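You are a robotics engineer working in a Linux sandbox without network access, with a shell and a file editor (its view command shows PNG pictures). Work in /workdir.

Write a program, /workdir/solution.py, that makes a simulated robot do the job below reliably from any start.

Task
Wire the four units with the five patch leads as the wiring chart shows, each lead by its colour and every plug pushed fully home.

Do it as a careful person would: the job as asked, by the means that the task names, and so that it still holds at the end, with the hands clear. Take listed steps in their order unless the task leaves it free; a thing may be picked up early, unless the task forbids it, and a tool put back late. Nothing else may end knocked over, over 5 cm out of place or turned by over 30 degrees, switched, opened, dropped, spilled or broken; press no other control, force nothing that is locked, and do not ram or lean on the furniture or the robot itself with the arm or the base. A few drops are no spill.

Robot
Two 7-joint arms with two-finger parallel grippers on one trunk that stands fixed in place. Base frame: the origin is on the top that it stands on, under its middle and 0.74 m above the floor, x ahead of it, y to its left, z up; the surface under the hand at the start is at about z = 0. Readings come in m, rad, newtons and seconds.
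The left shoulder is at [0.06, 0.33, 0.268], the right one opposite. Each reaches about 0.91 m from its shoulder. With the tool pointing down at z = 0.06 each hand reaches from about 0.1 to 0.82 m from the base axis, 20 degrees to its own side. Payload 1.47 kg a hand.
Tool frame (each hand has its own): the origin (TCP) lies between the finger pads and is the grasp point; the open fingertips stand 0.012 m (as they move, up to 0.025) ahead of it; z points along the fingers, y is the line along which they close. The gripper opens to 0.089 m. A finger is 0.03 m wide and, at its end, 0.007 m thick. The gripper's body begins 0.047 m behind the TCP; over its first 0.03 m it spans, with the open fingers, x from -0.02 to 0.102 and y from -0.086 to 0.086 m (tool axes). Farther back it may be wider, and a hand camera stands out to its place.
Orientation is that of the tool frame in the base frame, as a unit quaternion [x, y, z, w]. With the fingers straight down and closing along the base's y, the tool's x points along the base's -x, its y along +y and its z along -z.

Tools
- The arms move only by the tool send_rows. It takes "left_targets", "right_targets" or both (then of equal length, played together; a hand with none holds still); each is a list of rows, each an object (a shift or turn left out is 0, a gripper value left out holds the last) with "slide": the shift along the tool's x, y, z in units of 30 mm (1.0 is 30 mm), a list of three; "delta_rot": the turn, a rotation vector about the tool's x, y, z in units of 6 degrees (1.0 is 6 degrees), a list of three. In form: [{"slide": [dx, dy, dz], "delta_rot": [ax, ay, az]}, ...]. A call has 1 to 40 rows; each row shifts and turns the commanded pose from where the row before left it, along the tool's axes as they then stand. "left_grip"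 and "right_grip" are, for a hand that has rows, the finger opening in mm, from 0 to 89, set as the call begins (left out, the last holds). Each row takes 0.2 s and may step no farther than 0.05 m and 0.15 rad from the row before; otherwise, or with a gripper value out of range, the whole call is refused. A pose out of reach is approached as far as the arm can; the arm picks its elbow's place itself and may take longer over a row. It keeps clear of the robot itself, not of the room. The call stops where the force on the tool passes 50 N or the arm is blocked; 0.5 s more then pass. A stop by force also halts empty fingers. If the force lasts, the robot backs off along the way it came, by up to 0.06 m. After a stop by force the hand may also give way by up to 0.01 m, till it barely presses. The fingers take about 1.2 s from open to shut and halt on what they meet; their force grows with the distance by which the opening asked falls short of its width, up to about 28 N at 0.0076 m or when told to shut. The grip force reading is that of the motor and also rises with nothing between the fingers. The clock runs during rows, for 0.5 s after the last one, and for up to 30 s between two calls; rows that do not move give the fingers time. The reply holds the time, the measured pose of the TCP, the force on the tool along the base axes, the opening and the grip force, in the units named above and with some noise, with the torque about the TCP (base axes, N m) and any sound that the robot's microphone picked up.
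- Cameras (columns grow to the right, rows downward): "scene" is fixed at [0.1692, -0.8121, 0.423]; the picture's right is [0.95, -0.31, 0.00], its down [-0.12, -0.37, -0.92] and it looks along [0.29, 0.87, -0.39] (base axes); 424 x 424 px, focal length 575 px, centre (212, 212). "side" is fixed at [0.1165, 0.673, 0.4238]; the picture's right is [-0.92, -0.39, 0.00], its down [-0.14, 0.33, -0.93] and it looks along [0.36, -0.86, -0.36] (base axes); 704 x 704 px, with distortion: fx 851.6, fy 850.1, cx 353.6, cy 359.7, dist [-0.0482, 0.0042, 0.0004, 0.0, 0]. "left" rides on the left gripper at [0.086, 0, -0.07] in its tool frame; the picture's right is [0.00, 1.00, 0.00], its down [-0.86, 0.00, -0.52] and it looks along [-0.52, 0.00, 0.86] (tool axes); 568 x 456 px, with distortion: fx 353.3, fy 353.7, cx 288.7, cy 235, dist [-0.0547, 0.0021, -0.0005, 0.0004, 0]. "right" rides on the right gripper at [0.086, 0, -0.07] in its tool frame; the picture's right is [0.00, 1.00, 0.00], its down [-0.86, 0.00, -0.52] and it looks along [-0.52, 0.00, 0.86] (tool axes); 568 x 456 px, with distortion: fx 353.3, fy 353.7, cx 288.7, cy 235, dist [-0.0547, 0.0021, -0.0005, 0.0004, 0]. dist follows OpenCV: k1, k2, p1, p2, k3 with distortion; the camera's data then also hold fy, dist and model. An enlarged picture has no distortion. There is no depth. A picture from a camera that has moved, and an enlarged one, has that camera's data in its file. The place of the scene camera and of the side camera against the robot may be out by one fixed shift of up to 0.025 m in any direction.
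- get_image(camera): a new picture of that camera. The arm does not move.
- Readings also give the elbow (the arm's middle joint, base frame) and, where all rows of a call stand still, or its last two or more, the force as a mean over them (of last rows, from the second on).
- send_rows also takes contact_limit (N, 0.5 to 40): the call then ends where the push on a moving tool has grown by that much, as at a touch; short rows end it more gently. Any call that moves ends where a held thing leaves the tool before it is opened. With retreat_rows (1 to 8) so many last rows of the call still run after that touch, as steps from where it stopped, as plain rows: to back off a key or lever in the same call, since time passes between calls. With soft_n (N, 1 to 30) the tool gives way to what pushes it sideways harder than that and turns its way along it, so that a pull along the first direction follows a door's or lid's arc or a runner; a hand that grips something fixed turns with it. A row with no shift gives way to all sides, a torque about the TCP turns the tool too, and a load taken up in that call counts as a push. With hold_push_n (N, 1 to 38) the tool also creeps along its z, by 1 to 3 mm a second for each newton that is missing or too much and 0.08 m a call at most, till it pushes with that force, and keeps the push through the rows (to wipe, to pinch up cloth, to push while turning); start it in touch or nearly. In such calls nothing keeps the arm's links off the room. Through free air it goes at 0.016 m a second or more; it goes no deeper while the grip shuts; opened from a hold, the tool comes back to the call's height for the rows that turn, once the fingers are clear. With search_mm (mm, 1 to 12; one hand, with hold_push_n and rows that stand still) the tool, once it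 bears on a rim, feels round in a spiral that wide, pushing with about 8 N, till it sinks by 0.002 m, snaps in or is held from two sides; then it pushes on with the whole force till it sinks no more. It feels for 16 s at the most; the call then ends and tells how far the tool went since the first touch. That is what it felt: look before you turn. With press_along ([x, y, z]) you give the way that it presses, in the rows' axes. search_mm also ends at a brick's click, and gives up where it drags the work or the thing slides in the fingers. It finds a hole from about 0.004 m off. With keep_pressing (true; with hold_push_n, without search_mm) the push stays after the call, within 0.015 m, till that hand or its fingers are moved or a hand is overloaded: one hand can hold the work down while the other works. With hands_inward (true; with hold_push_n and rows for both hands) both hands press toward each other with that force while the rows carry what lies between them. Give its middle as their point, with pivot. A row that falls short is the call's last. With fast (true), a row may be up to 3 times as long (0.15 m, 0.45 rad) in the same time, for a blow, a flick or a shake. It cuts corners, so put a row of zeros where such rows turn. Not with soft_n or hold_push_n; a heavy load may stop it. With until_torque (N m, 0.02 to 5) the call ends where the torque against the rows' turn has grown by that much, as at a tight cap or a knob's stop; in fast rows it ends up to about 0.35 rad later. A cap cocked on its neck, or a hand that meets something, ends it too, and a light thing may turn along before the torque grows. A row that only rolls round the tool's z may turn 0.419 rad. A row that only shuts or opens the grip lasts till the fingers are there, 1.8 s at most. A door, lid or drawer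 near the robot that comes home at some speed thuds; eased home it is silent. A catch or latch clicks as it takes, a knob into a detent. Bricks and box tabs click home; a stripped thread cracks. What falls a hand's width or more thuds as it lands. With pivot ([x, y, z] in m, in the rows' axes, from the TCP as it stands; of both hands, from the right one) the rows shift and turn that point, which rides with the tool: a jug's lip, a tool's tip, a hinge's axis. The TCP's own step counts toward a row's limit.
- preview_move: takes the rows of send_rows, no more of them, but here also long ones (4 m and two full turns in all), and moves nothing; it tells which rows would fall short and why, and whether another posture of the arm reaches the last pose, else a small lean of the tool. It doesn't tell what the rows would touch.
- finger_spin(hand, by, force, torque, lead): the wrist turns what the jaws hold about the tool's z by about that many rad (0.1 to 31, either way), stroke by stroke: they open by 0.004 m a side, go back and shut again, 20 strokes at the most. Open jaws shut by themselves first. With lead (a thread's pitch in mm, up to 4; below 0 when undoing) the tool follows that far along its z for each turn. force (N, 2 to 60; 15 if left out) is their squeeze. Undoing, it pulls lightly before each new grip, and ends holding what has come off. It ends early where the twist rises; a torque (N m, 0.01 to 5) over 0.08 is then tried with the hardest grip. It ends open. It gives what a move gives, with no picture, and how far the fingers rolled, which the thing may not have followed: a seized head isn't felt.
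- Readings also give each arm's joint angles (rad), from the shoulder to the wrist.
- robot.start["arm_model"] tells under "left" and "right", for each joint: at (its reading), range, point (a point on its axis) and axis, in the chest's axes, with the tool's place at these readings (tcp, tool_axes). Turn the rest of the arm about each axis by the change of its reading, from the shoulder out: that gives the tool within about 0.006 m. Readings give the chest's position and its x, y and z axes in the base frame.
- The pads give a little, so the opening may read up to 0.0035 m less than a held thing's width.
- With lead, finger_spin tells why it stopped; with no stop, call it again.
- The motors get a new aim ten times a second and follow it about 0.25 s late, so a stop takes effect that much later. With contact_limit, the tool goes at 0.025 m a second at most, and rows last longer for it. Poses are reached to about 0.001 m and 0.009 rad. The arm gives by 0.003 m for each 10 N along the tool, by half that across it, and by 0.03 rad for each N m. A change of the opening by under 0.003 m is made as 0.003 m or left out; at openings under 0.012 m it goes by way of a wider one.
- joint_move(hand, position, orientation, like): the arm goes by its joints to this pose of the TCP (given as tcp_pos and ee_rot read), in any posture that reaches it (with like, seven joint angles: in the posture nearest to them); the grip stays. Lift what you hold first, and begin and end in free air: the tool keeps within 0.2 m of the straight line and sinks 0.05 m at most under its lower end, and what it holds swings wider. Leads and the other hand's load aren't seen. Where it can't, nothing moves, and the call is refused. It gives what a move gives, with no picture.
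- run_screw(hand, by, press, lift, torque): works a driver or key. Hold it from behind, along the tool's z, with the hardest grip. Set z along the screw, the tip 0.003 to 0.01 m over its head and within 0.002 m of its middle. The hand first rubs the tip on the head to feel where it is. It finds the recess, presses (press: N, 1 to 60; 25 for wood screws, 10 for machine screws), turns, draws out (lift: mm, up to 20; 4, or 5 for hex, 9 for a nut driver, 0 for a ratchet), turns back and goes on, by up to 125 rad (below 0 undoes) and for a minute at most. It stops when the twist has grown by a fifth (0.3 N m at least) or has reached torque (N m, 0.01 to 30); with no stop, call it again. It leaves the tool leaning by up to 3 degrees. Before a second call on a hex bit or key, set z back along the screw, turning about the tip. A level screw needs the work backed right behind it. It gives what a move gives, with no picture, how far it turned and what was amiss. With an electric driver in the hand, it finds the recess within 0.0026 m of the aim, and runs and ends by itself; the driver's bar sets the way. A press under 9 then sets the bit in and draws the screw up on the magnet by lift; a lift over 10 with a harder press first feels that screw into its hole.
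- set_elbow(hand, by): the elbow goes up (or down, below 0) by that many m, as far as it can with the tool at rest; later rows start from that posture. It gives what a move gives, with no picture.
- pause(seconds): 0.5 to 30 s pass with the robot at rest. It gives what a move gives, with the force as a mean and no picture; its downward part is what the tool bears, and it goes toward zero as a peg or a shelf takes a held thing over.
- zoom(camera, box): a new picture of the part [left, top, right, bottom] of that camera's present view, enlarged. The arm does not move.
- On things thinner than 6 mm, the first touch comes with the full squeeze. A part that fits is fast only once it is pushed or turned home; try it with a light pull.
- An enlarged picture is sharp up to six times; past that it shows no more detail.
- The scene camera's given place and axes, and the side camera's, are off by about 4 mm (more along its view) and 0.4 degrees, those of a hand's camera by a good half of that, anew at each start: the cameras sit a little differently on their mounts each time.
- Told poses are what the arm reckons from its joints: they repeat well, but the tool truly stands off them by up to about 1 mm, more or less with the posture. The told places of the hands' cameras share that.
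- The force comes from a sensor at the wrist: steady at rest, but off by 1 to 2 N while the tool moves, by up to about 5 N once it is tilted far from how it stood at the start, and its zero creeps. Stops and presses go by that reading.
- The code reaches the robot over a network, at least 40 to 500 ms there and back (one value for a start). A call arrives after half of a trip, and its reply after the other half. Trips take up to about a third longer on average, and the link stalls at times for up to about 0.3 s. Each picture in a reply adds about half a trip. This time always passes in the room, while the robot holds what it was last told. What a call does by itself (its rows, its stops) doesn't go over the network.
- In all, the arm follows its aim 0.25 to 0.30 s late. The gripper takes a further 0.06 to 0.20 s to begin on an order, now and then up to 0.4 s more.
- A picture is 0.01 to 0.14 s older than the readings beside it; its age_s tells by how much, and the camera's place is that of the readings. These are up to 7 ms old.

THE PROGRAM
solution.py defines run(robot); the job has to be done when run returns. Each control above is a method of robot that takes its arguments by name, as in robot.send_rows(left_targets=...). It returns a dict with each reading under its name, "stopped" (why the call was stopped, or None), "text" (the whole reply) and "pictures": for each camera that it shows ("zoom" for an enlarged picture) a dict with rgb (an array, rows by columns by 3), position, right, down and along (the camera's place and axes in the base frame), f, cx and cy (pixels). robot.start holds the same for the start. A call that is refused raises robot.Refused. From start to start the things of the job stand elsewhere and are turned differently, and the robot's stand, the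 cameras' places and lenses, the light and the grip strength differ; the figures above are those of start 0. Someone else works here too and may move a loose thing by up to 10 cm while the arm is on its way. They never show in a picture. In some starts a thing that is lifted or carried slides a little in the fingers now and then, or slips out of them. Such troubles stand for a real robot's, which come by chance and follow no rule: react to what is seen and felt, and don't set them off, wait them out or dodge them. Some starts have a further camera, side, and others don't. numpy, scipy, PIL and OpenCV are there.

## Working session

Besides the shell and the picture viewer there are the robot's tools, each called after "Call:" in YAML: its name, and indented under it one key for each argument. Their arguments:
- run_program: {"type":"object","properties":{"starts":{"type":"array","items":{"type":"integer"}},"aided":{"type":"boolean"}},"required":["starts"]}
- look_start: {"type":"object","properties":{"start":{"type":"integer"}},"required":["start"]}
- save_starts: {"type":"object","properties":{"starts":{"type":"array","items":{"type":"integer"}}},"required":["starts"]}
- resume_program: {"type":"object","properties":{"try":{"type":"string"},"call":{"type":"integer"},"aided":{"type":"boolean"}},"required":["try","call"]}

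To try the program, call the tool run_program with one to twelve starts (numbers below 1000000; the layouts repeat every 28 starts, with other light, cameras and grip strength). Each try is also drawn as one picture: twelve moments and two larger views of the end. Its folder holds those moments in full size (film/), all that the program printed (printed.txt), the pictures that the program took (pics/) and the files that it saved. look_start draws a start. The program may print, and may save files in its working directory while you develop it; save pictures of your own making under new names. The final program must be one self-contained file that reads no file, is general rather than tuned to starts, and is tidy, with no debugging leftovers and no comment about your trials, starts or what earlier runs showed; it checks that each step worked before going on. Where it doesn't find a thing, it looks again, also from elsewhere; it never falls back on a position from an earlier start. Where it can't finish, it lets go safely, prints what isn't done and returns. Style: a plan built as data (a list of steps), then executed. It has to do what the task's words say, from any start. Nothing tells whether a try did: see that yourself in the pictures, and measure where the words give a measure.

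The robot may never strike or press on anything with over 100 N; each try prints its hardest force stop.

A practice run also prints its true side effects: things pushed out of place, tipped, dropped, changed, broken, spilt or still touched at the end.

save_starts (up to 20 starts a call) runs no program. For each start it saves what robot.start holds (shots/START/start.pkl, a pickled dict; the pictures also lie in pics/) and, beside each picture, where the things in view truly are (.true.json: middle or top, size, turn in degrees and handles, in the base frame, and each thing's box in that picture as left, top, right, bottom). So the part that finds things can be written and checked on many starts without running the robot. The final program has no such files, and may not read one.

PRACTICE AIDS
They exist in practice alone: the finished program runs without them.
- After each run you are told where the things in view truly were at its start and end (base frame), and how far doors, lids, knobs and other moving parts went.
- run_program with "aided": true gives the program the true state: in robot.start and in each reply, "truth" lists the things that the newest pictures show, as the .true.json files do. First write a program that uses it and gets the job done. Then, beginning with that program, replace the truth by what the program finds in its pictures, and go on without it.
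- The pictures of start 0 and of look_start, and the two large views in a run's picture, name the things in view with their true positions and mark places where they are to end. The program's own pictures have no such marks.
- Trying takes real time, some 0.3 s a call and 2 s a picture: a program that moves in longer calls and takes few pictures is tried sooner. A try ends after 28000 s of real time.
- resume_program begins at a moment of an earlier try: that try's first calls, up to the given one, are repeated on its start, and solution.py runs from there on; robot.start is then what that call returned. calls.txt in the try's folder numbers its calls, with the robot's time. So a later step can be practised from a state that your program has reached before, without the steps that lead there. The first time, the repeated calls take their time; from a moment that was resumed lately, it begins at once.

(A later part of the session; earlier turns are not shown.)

View /workdir/tmp/a.png

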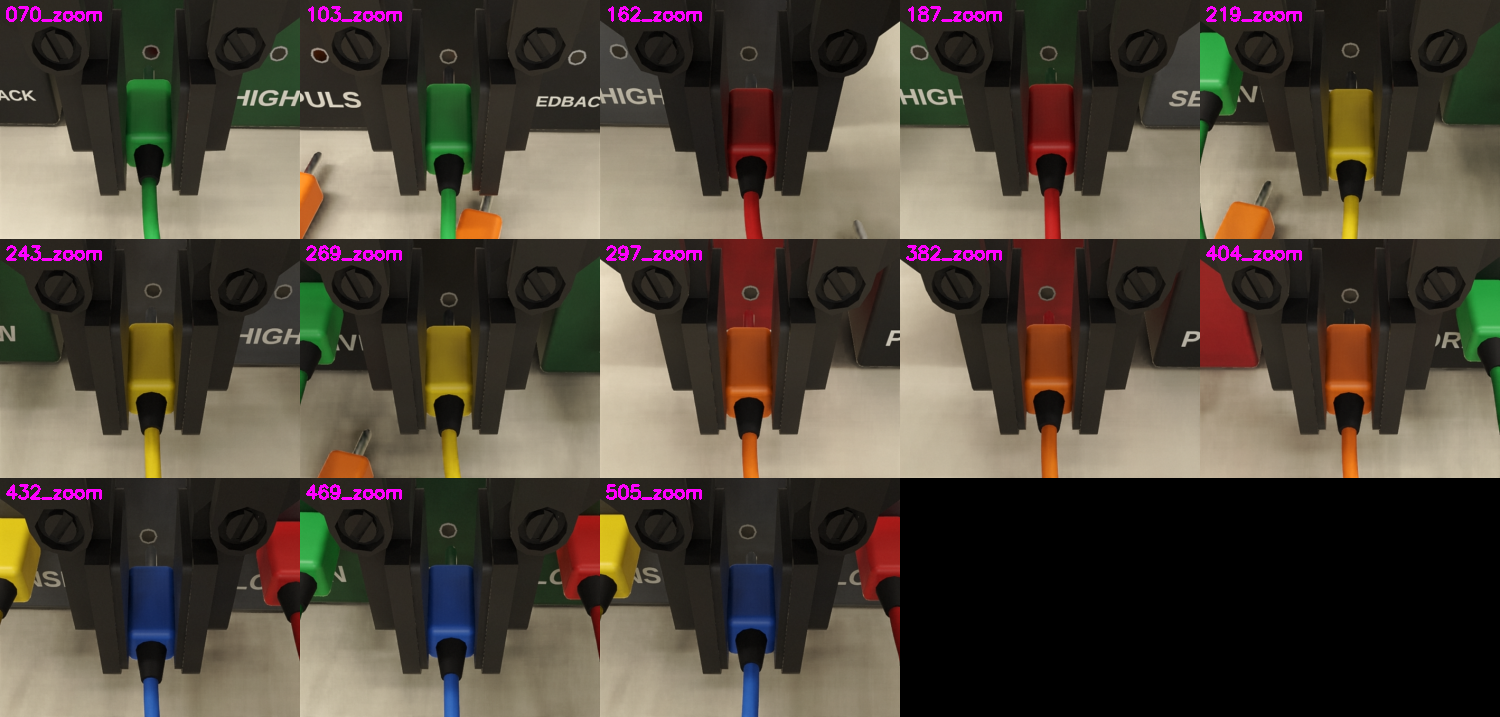

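Call:
run_program:
  starts: [534,536,537,539,540,542,543,545,546,548,549,551]

```text
start 534: the program ran to its end; ended at 808 s after 330 calls; force stops 0; side effects: none; picture: runs/043_start534/film.png
truly, at the start (base frame, m): orange patch lead middle [0.27, 0.085, 0.003]; orange patch plug middle [0.388, 0.104, 0.007], turned -97.0 degrees; orange patch plug middle [0.379, 0.038, 0.007], turned -97.0 degrees; green patch lead middle [0.257, -0.233, 0.003]; green patch plug middle [0.347, -0.154, 0.007], turned -66.0 degrees; green patch plug middle [0.374, -0.215, 0.007], turned -67.0 degrees; yellow patch lead middle [0.376, 0.305, 0.003]; yellow patch plug middle [0.498, 0.302, 0.007], turned -113.0 degrees; yellow patch plug middle [0.472, 0.241, 0.007], turned -113.0 degrees; blue patch lead middle [0.292, -0.288, 0.005]; blue patch plug middle [0.41, -0.293, 0.007], turned -109.0 degrees; blue patch plug middle [0.391, -0.357, 0.007], turned -108.0 degrees; red patch lead middle [0.319, -0.164, 0.004]; red patch plug middle [0.419, -0.099, 0.007], turned -73.0 degrees; red patch plug middle [0.437, -0.162, 0.007], turned -73.0 degrees; small parts carton middle [0.575, 0.258, 0.045], turned -88.0 degrees
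truly, at the end (base frame, m): orange patch lead middle [0.339, 0.147, 0.016]; orange patch plug middle [0.45, 0.178, 0.036], turned -90.0 degrees; orange patch plug middle [0.45, 0.108, 0.036], turned -90.0 degrees; green patch lead middle [0.341, 0.007, 0.015]; green patch plug middle [0.45, 0.064, 0.036], turned -90.0 degrees; green patch plug middle [0.45, -0.044, 0.036], turned -90.0 degrees; yellow patch lead middle [0.351, -0.091, 0.017]; yellow patch plug middle [0.45, 0.02, 0.036], turned -90.0 degrees; yellow patch plug middle [0.45, -0.196, 0.036], turned -90.0 degrees; blue patch lead middle [0.343, -0.166, 0.018]; blue patch plug middle [0.45, -0.088, 0.036], turned -90.0 degrees; blue patch plug middle [0.45, -0.24, 0.036], turned -90.0 degrees; red patch lead middle [0.343, -0.207, 0.016]; red patch plug middle [0.45, -0.132, 0.036], turned -90.0 degrees; red patch plug middle [0.45, -0.284, 0.036], turned -90.0 degrees; brass thumb nut middle [0.297, 0.379, 0.009], turned -90.0 degrees

start 536: the program ran to its end; ended at 790 s after 335 calls; force stops 0; side effects: none; picture: runs/043_start536/film.png
truly, at the start (base frame, m): orange patch lead middle [0.292, 0.082, 0.003]; orange patch plug middle [0.41, 0.083, 0.007], turned -106.0 degrees; orange patch plug middle [0.392, 0.019, 0.007], turned -106.0 degrees; green patch lead middle [0.233, -0.195, 0.003]; green patch plug middle [0.341, -0.145, 0.007], turned -81.0 degrees; green patch plug middle [0.351, -0.21, 0.007], turned -81.0 degrees; yellow patch lead middle [0.261, 0.23, 0.003]; yellow patch plug middle [0.374, 0.193, 0.007], turned -124.0 degrees; yellow patch plug middle [0.337, 0.138, 0.007], turned -124.0 degrees; blue patch lead middle [0.288, -0.345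, 0.003]; blue patch plug middle [0.378, -0.267, 0.007], turned -65.0 degrees; blue patch plug middle [0.406, -0.327, 0.007], turned -65.0 degrees; red patch lead middle [0.32, -0.07, 0.003]; red patch plug middle [0.435, -0.038, 0.007], turned -90.0 degrees; red patch plug middle [0.434, -0.104, 0.007], turned -90.0 degrees; small parts carton middle [0.575, 0.258, 0.045], turned -88.0 degrees
truly, at the end (base frame, m): orange patch lead middle [0.339, 0.141, 0.017]; orange patch plug middle [0.45, 0.178, 0.036], turned -90.0 degrees; orange patch plug middle [0.45, 0.108, 0.036], turned -90.0 degrees; green patch lead middle [0.341, 0.005, 0.016]; green patch plug middle [0.45, 0.064, 0.036], turned -90.0 degrees; green patch plug middle [0.45, -0.044, 0.036], turned -90.0 degrees; yellow patch lead middle [0.356, -0.092, 0.025]; yellow patch plug middle [0.45, -0.196, 0.036], turned -163.0 degrees; yellow patch plug middle [0.45, 0.02, 0.036], turned -90.0 degrees; blue patch lead middle [0.342, -0.166, 0.018]; blue patch plug middle [0.45, -0.088, 0.036], turned -90.0 degrees; blue patch plug middle [0.45, -0.24, 0.036], turned -90.0 degrees; red patch lead middle [0.343, -0.207, 0.015]; red patch plug middle [0.45, -0.132, 0.036], turned -90.0 degrees; red patch plug middle [0.45, -0.284, 0.036], turned -90.0 degrees; brass thumb nut middle [0.297, 0.379, 0.009], turned -90.0 degrees

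start 537: the program ran to its end; ended at 829 s after 331 calls; force stops 0; side effects: none; picture: runs/043_start537/film.png
truly, at the start (base frame, m): orange patch lead middle [0.278, 0.092, 0.003]; orange patch plug middle [0.396, 0.106, 0.007], turned -99.0 degrees; orange patch plug middle [0.385, 0.041, 0.007], turned -99.0 degrees; green patch lead middle [0.175, -0.089, 0.003]; green patch plug middle [0.291, -0.059, 0.007], turned -92.0 degrees; green patch plug middle [0.289, -0.125, 0.007], turned -92.0 degrees; yellow patch lead middle [0.264, 0.219, 0.003]; yellow patch plug middle [0.383, 0.21, 0.007], turned -110.0 degrees; yellow patch plug middle [0.36, 0.148, 0.007], turned -110.0 degrees; blue patch lead middle [0.305, -0.288, 0.003]; blue patch plug middle [0.423, -0.306, 0.007], turned -115.0 degrees; blue patch plug middle [0.395, -0.366, 0.007], turned -115.0 degrees; red patch lead middle [0.298, -0.142, 0.003]; red patch plug middle [0.395, -0.074, 0.007], turned -71.0 degrees; red patch plug middle [0.416, -0.136, 0.007], turned -71.0 degrees; wiring chart middle [0.648, -0.033, 0.148], turned -90.0 degrees
truly, at the end (base frame, m): orange patch lead middle [0.34, 0.148, 0.016]; orange patch plug middle [0.45, 0.178, 0.036], turned -90.0 degrees; orange patch plug middle [0.45, 0.108, 0.036], turned -90.0 degrees; green patch lead middle [0.34, 0.01, 0.016]; green patch plug middle [0.45, 0.064, 0.036], turned -90.0 degrees; green patch plug middle [0.45, -0.044, 0.036], turned -90.0 degrees; yellow patch lead middle [0.35, -0.089, 0.02]; yellow patch plug middle [0.45, 0.02, 0.036], turned -90.0 degrees; yellow patch plug middle [0.45, -0.196, 0.036], turned -90.0 degrees; blue patch lead middle [0.343, -0.166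, 0.018]; blue patch plug middle [0.45, -0.088, 0.036], turned -90.0 degrees; blue patch plug middle [0.45, -0.24, 0.036], turned -90.0 degrees; red patch lead middle [0.343, -0.207, 0.015]; red patch plug middle [0.45, -0.132, 0.036], turned -90.0 degrees; red patch plug middle [0.451, -0.284, 0.036], turned -90.0 degrees; brass thumb nut middle [0.297, 0.379, 0.009], turned -90.0 degrees

start 539: the program ran to its end; ended at 829 s after 344 calls; force stops 0; side effects: none; picture: runs/043_start539/film.png
truly, at the start (base frame, m): orange patch lead middle [0.3, 0.092, 0.004]; orange patch plug middle [0.417, 0.115, 0.007], turned -100.0 degrees; orange patch plug middle [0.405, 0.05, 0.007], turned -100.0 degrees; green patch lead middle [0.22, -0.155, 0.003]; green patch plug middle [0.337, -0.136, 0.007], turned -97.0 degrees; green patch plug middle [0.329, -0.202, 0.007], turned -97.0 degrees; yellow patch lead middle [0.295, 0.229, 0.003]; yellow patch plug middle [0.414, 0.233, 0.007], turned -104.0 degrees; yellow patch plug middle [0.398, 0.169, 0.007], turned -104.0 degrees; blue patch lead middle [0.251, -0.285, 0.003]; blue patch plug middle [0.369, -0.272, 0.007], turned -100.0 degrees; blue patch plug middle [0.358, -0.337, 0.007], turned -100.0 degrees; red patch lead middle [0.225, 0.092, 0.003]; red patch plug middle [0.34, 0.063, 0.007], turned -120.0 degrees; red patch plug middle [0.307, 0.006, 0.007], turned -120.0 degrees; small parts carton middle [0.575, 0.258, 0.045], turned -88.0 degrees
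truly, at the end (base frame, m): orange patch lead middle [0.343, 0.13, 0.016]; orange patch plug middle [0.45, 0.178, 0.036], turned -90.0 degrees; orange patch plug middle [0.45, 0.108, 0.036], turned -90.0 degrees; green patch lead middle [0.341, 0.016, 0.014]; green patch plug middle [0.45, 0.064, 0.036], turned -90.0 degrees; green patch plug middle [0.45, -0.044, 0.036], turned -90.0 degrees; yellow patch lead middle [0.35, -0.086, 0.019]; yellow patch plug middle [0.45, 0.02, 0.036], turned -90.0 degrees; yellow patch plug middle [0.451, -0.196, 0.036], turned -90.0 degrees; blue patch lead middle [0.343, -0.166, 0.018]; blue patch plug middle [0.451, -0.088, 0.036], turned -90.0 degrees; blue patch plug middle [0.451, -0.24, 0.036], turned -90.0 degrees; red patch lead middle [0.343, -0.207, 0.015]; red patch plug middle [0.45, -0.132, 0.036], turned -90.0 degrees; red patch plug middle [0.45, -0.284, 0.036], turned -90.0 degrees; brass thumb nut middle [0.297, 0.379, 0.009], turned -90.0 degrees

start 540: the program ran to its end; ended at 770 s after 316 calls; force stops 0; side effects: none; picture: runs/043_start540/film.png
truly, at the start (base frame, m): orange patch lead middle [0.299, 0.07, 0.003]; orange patch plug middle [0.417, 0.087, 0.007], turned -97.0 degrees; orange patch plug middle [0.408, 0.022, 0.007], turned -97.0 degrees; green patch lead middle [0.235, -0.222, 0.003]; green patch plug middle [0.325, -0.144, 0.007], turned -66.0 degrees; green patch plug middle [0.352, -0.205, 0.007], turned -66.0 degrees; yellow patch lead middle [0.267, 0.272, 0.003]; yellow patch plug middle [0.386, 0.27, 0.007], turned -107.0 degrees; yellow patch plug middle [0.367, 0.206, 0.007], turned -107.0 degrees; blue patch lead middle [0.222, -0.355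, 0.003]; blue patch plug middle [0.314, -0.28, 0.007], turned -67.0 degrees; blue patch plug middle [0.34, -0.34, 0.007], turned -67.0 degrees; red patch lead middle [0.221, -0.023, 0.003]; red patch plug middle [0.339, -0.004, 0.007], turned -97.0 degrees; red patch plug middle [0.331, -0.069, 0.007], turned -97.0 degrees; small parts carton middle [0.575, 0.258, 0.045], turned -88.0 degrees
truly, at the end (base frame, m): orange patch lead middle [0.339, 0.147, 0.016]; orange patch plug middle [0.45, 0.178, 0.036], turned -90.0 degrees; orange patch plug middle [0.45, 0.108, 0.036], turned -90.0 degrees; green patch lead middle [0.341, 0.005, 0.015]; green patch plug middle [0.45, 0.064, 0.036], turned -90.0 degrees; green patch plug middle [0.45, -0.044, 0.036], turned -90.0 degrees; yellow patch lead middle [0.351, -0.087, 0.017]; yellow patch plug middle [0.45, 0.02, 0.036], turned -90.0 degrees; yellow patch plug middle [0.45, -0.196, 0.036], turned -90.0 degrees; blue patch lead middle [0.342, -0.162, 0.018]; blue patch plug middle [0.45, -0.088, 0.036], turned -90.0 degrees; blue patch plug middle [0.45, -0.24, 0.036], turned -90.0 degrees; red patch lead middle [0.343, -0.207, 0.015]; red patch plug middle [0.45, -0.132, 0.036], turned -90.0 degrees; red patch plug middle [0.45, -0.284, 0.036], turned -90.0 degrees; brass thumb nut middle [0.297, 0.379, 0.009], turned -90.0 degrees

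start 542: the program ran to its end; ended at 788 s after 305 calls; force stops 0; side effects: none; picture: runs/043_start542/film.png
truly, at the start (base frame, m): orange patch lead middle [0.308, 0.107, 0.006]; orange patch plug middle [0.429, 0.108, 0.007], turned -113.0 degrees; orange patch plug middle [0.403, 0.047, 0.007], turned -112.0 degrees; green patch lead middle [0.225, -0.166, 0.003]; green patch plug middle [0.343, -0.153, 0.007], turned -100.0 degrees; green patch plug middle [0.332, -0.218, 0.007], turned -100.0 degrees; yellow patch lead middle [0.221, 0.052, 0.004]; yellow patch plug middle [0.307, 0.135, 0.007], turned -63.0 degrees; yellow patch plug middle [0.338, 0.076, 0.007], turned -63.0 degrees; blue patch lead middle [0.322, -0.269, 0.003]; blue patch plug middle [0.412, -0.187, 0.007], turned -69.0 degrees; blue patch plug middle [0.435, -0.249, 0.007], turned -69.0 degrees; red patch lead middle [0.254, 0.009, 0.004]; red patch plug middle [0.37, -0.019, 0.007], turned -118.0 degrees; red patch plug middle [0.338, -0.076, 0.007], turned -121.0 degrees; wiring chart middle [0.647, -0.036, 0.148], turned -91.0 degrees
truly, at the end (base frame, m): orange patch lead middle [0.35, 0.141, 0.02]; orange patch plug middle [0.45, 0.108, 0.036], turned -90.0 degrees; orange patch plug middle [0.45, 0.178, 0.036], turned -90.0 degrees; green patch lead middle [0.341, 0.01, 0.014]; green patch plug middle [0.45, 0.064, 0.036], turned -90.0 degrees; green patch plug middle [0.45, -0.044, 0.036], turned -90.0 degrees; yellow patch lead middle [0.351, -0.088, 0.017]; yellow patch plug middle [0.45, 0.02, 0.036], turned -90.0 degrees; yellow patch plug middle [0.451, -0.196, 0.036], turned -90.0 degrees; blue patch lead middle [0.344, -0.17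, 0.017]; blue patch plug middle [0.451, -0.088, 0.036], turned -90.0 degrees; blue patch plug middle [0.451, -0.24, 0.036], turned -90.0 degrees; red patch lead middle [0.343, -0.206, 0.016]; red patch plug middle [0.45, -0.132, 0.036], turned -90.0 degrees; red patch plug middle [0.451, -0.284, 0.036], turned -90.0 degrees; brass thumb nut middle [0.297, 0.379, 0.009], turned -90.0 degrees

start 543: the program ran to its end; ended at 818 s after 318 calls; force stops 0; side effects: none; picture: runs/043_start543/film.png
truly, at the start (base frame, m): orange patch lead middle [0.278, 0.049, 0.003]; orange patch plug middle [0.387, 0.096, 0.007], turned -83.0 degrees; orange patch plug middle [0.395, 0.031, 0.007], turned -83.0 degrees; green patch lead middle [0.312, -0.219, 0.003]; green patch plug middle [0.402, -0.142, 0.007], turned -65.0 degrees; green patch plug middle [0.429, -0.202, 0.007], turned -65.0 degrees; yellow patch lead middle [0.306, 0.214, 0.003]; yellow patch plug middle [0.403, 0.283, 0.007], turned -71.0 degrees; yellow patch plug middle [0.425, 0.22, 0.007], turned -71.0 degrees; blue patch lead middle [0.207, -0.18, 0.004]; blue patch plug middle [0.325, -0.162, 0.007], turned -97.0 degrees; blue patch plug middle [0.315, -0.228, 0.007], turned -97.0 degrees; red patch lead middle [0.235, -0.071, 0.003]; red patch plug middle [0.327, 0.004, 0.007], turned -67.0 degrees; red patch plug middle [0.353, -0.056, 0.007], turned -67.0 degrees; small parts carton middle [0.575, 0.258, 0.045], turned -88.0 degrees
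truly, at the end (base frame, m): orange patch lead middle [0.339, 0.147, 0.016]; orange patch plug middle [0.45, 0.178, 0.036], turned -90.0 degrees; orange patch plug middle [0.45, 0.108, 0.036], turned -90.0 degrees; green patch lead middle [0.341, 0.007, 0.014]; green patch plug middle [0.45, 0.064, 0.036], turned -90.0 degrees; green patch plug middle [0.45, -0.044, 0.036], turned -90.0 degrees; yellow patch lead middle [0.351, -0.087, 0.019]; yellow patch plug middle [0.45, 0.02, 0.036], turned -90.0 degrees; yellow patch plug middle [0.451, -0.196, 0.036], turned -90.0 degrees; blue patch lead middle [0.343, -0.166, 0.016]; blue patch plug middle [0.45, -0.088, 0.036], turned -90.0 degrees; blue patch plug middle [0.451, -0.24, 0.036], turned -90.0 degrees; red patch lead middle [0.343, -0.208, 0.016]; red patch plug middle [0.45, -0.132, 0.036], turned -90.0 degrees; red patch plug middle [0.451, -0.284, 0.036], turned -90.0 degrees; brass thumb nut middle [0.297, 0.379, 0.009], turned -90.0 degrees

start 545: the program ran to its end; ended at 781 s after 319 calls; force stops 0; side effects: none; picture: runs/043_start545/film.png
truly, at the start (base frame, m): orange patch lead middle [0.317, 0.021, 0.003]; orange patch plug middle [0.402, 0.104, 0.007], turned -61.0 degrees; orange patch plug middle [0.433, 0.046, 0.007], turned -61.0 degrees; green patch lead middle [0.155, -0.125, 0.003]; green patch plug middle [0.25, -0.054, 0.007], turned -70.0 degrees; green patch plug middle [0.273, -0.116, 0.007], turned -70.0 degrees; yellow patch lead middle [0.212, 0.192, 0.003]; yellow patch plug middle [0.329, 0.214, 0.007], turned -96.0 degrees; yellow patch plug middle [0.322, 0.148, 0.007], turned -96.0 degrees; blue patch lead middle [0.314, -0.349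, 0.003]; blue patch plug middle [0.404, -0.272, 0.007], turned -66.0 degrees; blue patch plug middle [0.431, -0.332, 0.007], turned -66.0 degrees; red patch lead middle [0.273, -0.031, 0.007]; red patch plug middle [0.391, -0.025, 0.007], turned -105.0 degrees; red patch plug middle [0.374, -0.089, 0.007], turned -105.0 degrees; small parts carton middle [0.575, 0.258, 0.045], turned -88.0 degrees
truly, at the end (base frame, m): orange patch lead middle [0.339, 0.147, 0.016]; orange patch plug middle [0.45, 0.178, 0.036], turned -90.0 degrees; orange patch plug middle [0.45, 0.108, 0.036], turned -90.0 degrees; green patch lead middle [0.34, 0.012, 0.017]; green patch plug middle [0.45, 0.064, 0.036], turned -90.0 degrees; green patch plug middle [0.45, -0.044, 0.036], turned -90.0 degrees; yellow patch lead middle [0.351, -0.088, 0.019]; yellow patch plug middle [0.45, 0.02, 0.036], turned -90.0 degrees; yellow patch plug middle [0.45, -0.196, 0.036], turned -90.0 degrees; blue patch lead middle [0.343, -0.166, 0.015]; blue patch plug middle [0.45, -0.088, 0.036], turned -90.0 degrees; blue patch plug middle [0.45, -0.24, 0.036], turned -90.0 degrees; red patch lead middle [0.343, -0.207, 0.019]; red patch plug middle [0.45, -0.132, 0.036], turned -90.0 degrees; red patch plug middle [0.45, -0.284, 0.036], turned -90.0 degrees; white bleeder resistor middle [0.402, 0.368, 0.02], turned -90.0 degrees

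start 546: the program ran to its end; ended at 950 s after 355 calls; force stops 0; side effects: none; picture: runs/043_start546/film.png
truly, at the start (base frame, m): orange patch lead middle [0.239, 0.088, 0.003]; orange patch plug middle [0.358, 0.091, 0.007], turned -105.0 degrees; orange patch plug middle [0.341, 0.027, 0.007], turned -105.0 degrees; green patch lead middle [0.308, -0.15, 0.003]; green patch plug middle [0.427, -0.148, 0.007], turned -105.0 degrees; green patch plug middle [0.409, -0.212, 0.007], turned -105.0 degrees; yellow patch lead middle [0.38, 0.273, 0.003]; yellow patch plug middle [0.498, 0.293, 0.007], turned -97.0 degrees; yellow patch plug middle [0.49, 0.227, 0.007], turned -97.0 degrees; blue patch lead middle [0.242, -0.344, 0.003]; blue patch plug middle [0.335, -0.27, 0.007], turned -68.0 degrees; blue patch plug middle [0.36, -0.331, 0.007], turned -68.0 degrees; red patch lead middle [0.305, -0.022, 0.003]; red patch plug middle [0.418, 0.019, 0.007], turned -88.0 degrees; red patch plug middle [0.42, -0.047, 0.007], turned -88.0 degrees; small parts carton middle [0.575, 0.258, 0.045], turned -88.0 degrees
truly, at the end (base frame, m): orange patch lead middle [0.339, 0.147, 0.016]; orange patch plug middle [0.45, 0.178, 0.036], turned -90.0 degrees; orange patch plug middle [0.45, 0.108, 0.036], turned -90.0 degrees; green patch lead middle [0.34, 0.012, 0.015]; green patch plug middle [0.45, 0.064, 0.036], turned -90.0 degrees; green patch plug middle [0.45, -0.044, 0.036], turned -90.0 degrees; yellow patch lead middle [0.351, -0.087, 0.017]; yellow patch plug middle [0.45, 0.02, 0.036], turned -90.0 degrees; yellow patch plug middle [0.451, -0.196, 0.036], turned -90.0 degrees; blue patch lead middle [0.343, -0.163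, 0.015]; blue patch plug middle [0.451, -0.088, 0.036], turned -90.0 degrees; blue patch plug middle [0.451, -0.24, 0.036], turned -90.0 degrees; red patch lead middle [0.343, -0.209, 0.018]; red patch plug middle [0.451, -0.132, 0.036], turned -90.0 degrees; red patch plug middle [0.451, -0.284, 0.036], turned -90.0 degrees; brass thumb nut middle [0.297, 0.379, 0.009], turned -90.0 degrees

start 548: the program ran to its end; ended at 853 s after 344 calls; force stops 0; side effects: none; picture: runs/043_start548/film.png
truly, at the start (base frame, m): orange patch lead middle [0.298, 0.095, 0.003]; orange patch plug middle [0.415, 0.115, 0.007], turned -96.0 degrees; orange patch plug middle [0.408, 0.049, 0.007], turned -96.0 degrees; green patch lead middle [0.205, -0.125, 0.004]; green patch plug middle [0.322, -0.102, 0.007], turned -95.0 degrees; green patch plug middle [0.316, -0.167, 0.007], turned -95.0 degrees; yellow patch lead middle [0.29, 0.265, 0.003]; yellow patch plug middle [0.409, 0.262, 0.007], turned -107.0 degrees; yellow patch plug middle [0.389, 0.199, 0.007], turned -107.0 degrees; blue patch lead middle [0.263, -0.361, 0.003]; blue patch plug middle [0.36, -0.292, 0.007], turned -71.0 degrees; blue patch plug middle [0.382, -0.355, 0.007], turned -71.0 degrees; red patch lead middle [0.272, -0.097, 0.003]; red patch plug middle [0.373, -0.035, 0.007], turned -75.0 degrees; red patch plug middle [0.391, -0.099, 0.007], turned -75.0 degrees; wiring chart middle [0.647, -0.05, 0.148], turned -90.0 degrees
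truly, at the end (base frame, m): orange patch lead middle [0.339, 0.147, 0.016]; orange patch plug middle [0.45, 0.178, 0.036], turned -90.0 degrees; orange patch plug middle [0.45, 0.108, 0.036], turned -90.0 degrees; green patch lead middle [0.34, 0.012, 0.016]; green patch plug middle [0.45, 0.064, 0.036], turned -90.0 degrees; green patch plug middle [0.45, -0.044, 0.036], turned -90.0 degrees; yellow patch lead middle [0.351, -0.087, 0.018]; yellow patch plug middle [0.45, 0.02, 0.036], turned -90.0 degrees; yellow patch plug middle [0.451, -0.196, 0.036], turned -90.0 degrees; blue patch lead middle [0.342, -0.166, 0.018]; blue patch plug middle [0.45, -0.088, 0.036], turned -90.0 degrees; blue patch plug middle [0.45, -0.24, 0.036], turned -90.0 degrees; red patch lead middle [0.343, -0.209, 0.015]; red patch plug middle [0.451, -0.132, 0.036], turned -90.0 degrees; red patch plug middle [0.451, -0.284, 0.036], turned -90.0 degrees; white bleeder resistor middle [0.402, 0.368, 0.02], turned -90.0 degrees

start 549: the program ran to its end; ended at 982 s after 338 calls; force stops 0; side effects: none; picture: runs/043_start549/film.png
truly, at the start (base frame, m): orange patch lead middle [0.251, 0.0, 0.004]; orange patch plug middle [0.369, 0.019, 0.007], turned -94.0 degrees; orange patch plug middle [0.359, -0.048, 0.007], turned -98.0 degrees; green patch lead middle [0.251, -0.128, 0.003]; green patch plug middle [0.37, -0.125, 0.007], turned -105.0 degrees; green patch plug middle [0.353, -0.189, 0.007], turned -105.0 degrees; yellow patch lead middle [0.349, 0.32, 0.003]; yellow patch plug middle [0.47, 0.3, 0.007], turned -124.0 degrees; yellow patch plug middle [0.434, 0.245, 0.007], turned -124.0 degrees; blue patch lead middle [0.318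, -0.4, 0.002]; blue patch plug middle [0.398, -0.313, 0.007], turned -59.0 degrees; blue patch plug middle [0.432, -0.369, 0.007], turned -59.0 degrees; red patch lead middle [0.276, -0.05, 0.003]; red patch plug middle [0.39, -0.017, 0.007], turned -90.0 degrees; red patch plug middle [0.391, -0.083, 0.007], turned -90.0 degrees; small parts carton middle [0.575, 0.258, 0.045], turned -88.0 degrees
truly, at the end (base frame, m): orange patch lead middle [0.339, 0.147, 0.016]; orange patch plug middle [0.45, 0.178, 0.036], turned -90.0 degrees; orange patch plug middle [0.45, 0.108, 0.036], turned -90.0 degrees; green patch lead middle [0.341, 0.014, 0.015]; green patch plug middle [0.45, 0.064, 0.036], turned -90.0 degrees; green patch plug middle [0.45, -0.044, 0.036], turned -90.0 degrees; yellow patch lead middle [0.352, -0.095, 0.019]; yellow patch plug middle [0.45, 0.02, 0.036], turned -90.0 degrees; yellow patch plug middle [0.451, -0.196, 0.036], turned -90.0 degrees; blue patch lead middle [0.343, -0.162, 0.018]; blue patch plug middle [0.45, -0.088, 0.036], turned -90.0 degrees; blue patch plug middle [0.45, -0.24, 0.036], turned -90.0 degrees; red patch lead middle [0.344, -0.208, 0.014]; red patch plug middle [0.45, -0.132, 0.036], turned -90.0 degrees; red patch plug middle [0.451, -0.284, 0.036], turned -90.0 degrees; brass thumb nut middle [0.297, 0.379, 0.009], turned -90.0 degrees

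start 551: the program ran to its end; ended at 788 s after 325 calls; force stops 0; side effects: none; picture: runs/043_start551/film.png
truly, at the start (base frame, m): orange patch lead middle [0.229, 0.074, 0.003]; orange patch plug middle [0.348, 0.084, 0.007], turned -101.0 degrees; orange patch plug middle [0.335, 0.019, 0.007], turned -101.0 degrees; green patch lead middle [0.182, -0.146, 0.003]; green patch plug middle [0.295, -0.11, 0.007], turned -89.0 degrees; green patch plug middle [0.297, -0.176, 0.007], turned -88.0 degrees; yellow patch lead middle [0.217, 0.171, 0.003]; yellow patch plug middle [0.329, 0.211, 0.007], turned -87.0 degrees; yellow patch plug middle [0.333, 0.145, 0.007], turned -87.0 degrees; blue patch lead middle [0.321, -0.366, 0.003]; blue patch plug middle [0.409, -0.285, 0.007], turned -64.0 degrees; blue patch plug middle [0.438, -0.344, 0.007], turned -64.0 degrees; red patch lead middle [0.315, -0.106, 0.003]; red patch plug middle [0.424, -0.059, 0.007], turned -83.0 degrees; red patch plug middle [0.432, -0.125, 0.007], turned -83.0 degrees; small parts carton middle [0.575, 0.258, 0.045], turned -88.0 degrees
truly, at the end (base frame, m): orange patch lead middle [0.339, 0.146, 0.016]; orange patch plug middle [0.45, 0.178, 0.036], turned -90.0 degrees; orange patch plug middle [0.45, 0.108, 0.036], turned -90.0 degrees; green patch lead middle [0.34, 0.009, 0.017]; green patch plug middle [0.45, 0.064, 0.036], turned -90.0 degrees; green patch plug middle [0.451, -0.044, 0.036], turned -90.0 degrees; yellow patch lead middle [0.351, -0.089, 0.016]; yellow patch plug middle [0.45, 0.02, 0.036], turned -90.0 degrees; yellow patch plug middle [0.451, -0.196, 0.036], turned -90.0 degrees; blue patch lead middle [0.343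, -0.166, 0.018]; blue patch plug middle [0.451, -0.088, 0.036], turned -90.0 degrees; blue patch plug middle [0.451, -0.24, 0.036], turned -90.0 degrees; red patch lead middle [0.343, -0.208, 0.017]; red patch plug middle [0.451, -0.132, 0.036], turned -90.0 degrees; red patch plug middle [0.451, -0.284, 0.036], turned -90.0 degrees; brass thumb nut middle [0.297, 0.379, 0.009], turned -90.0 degrees
```

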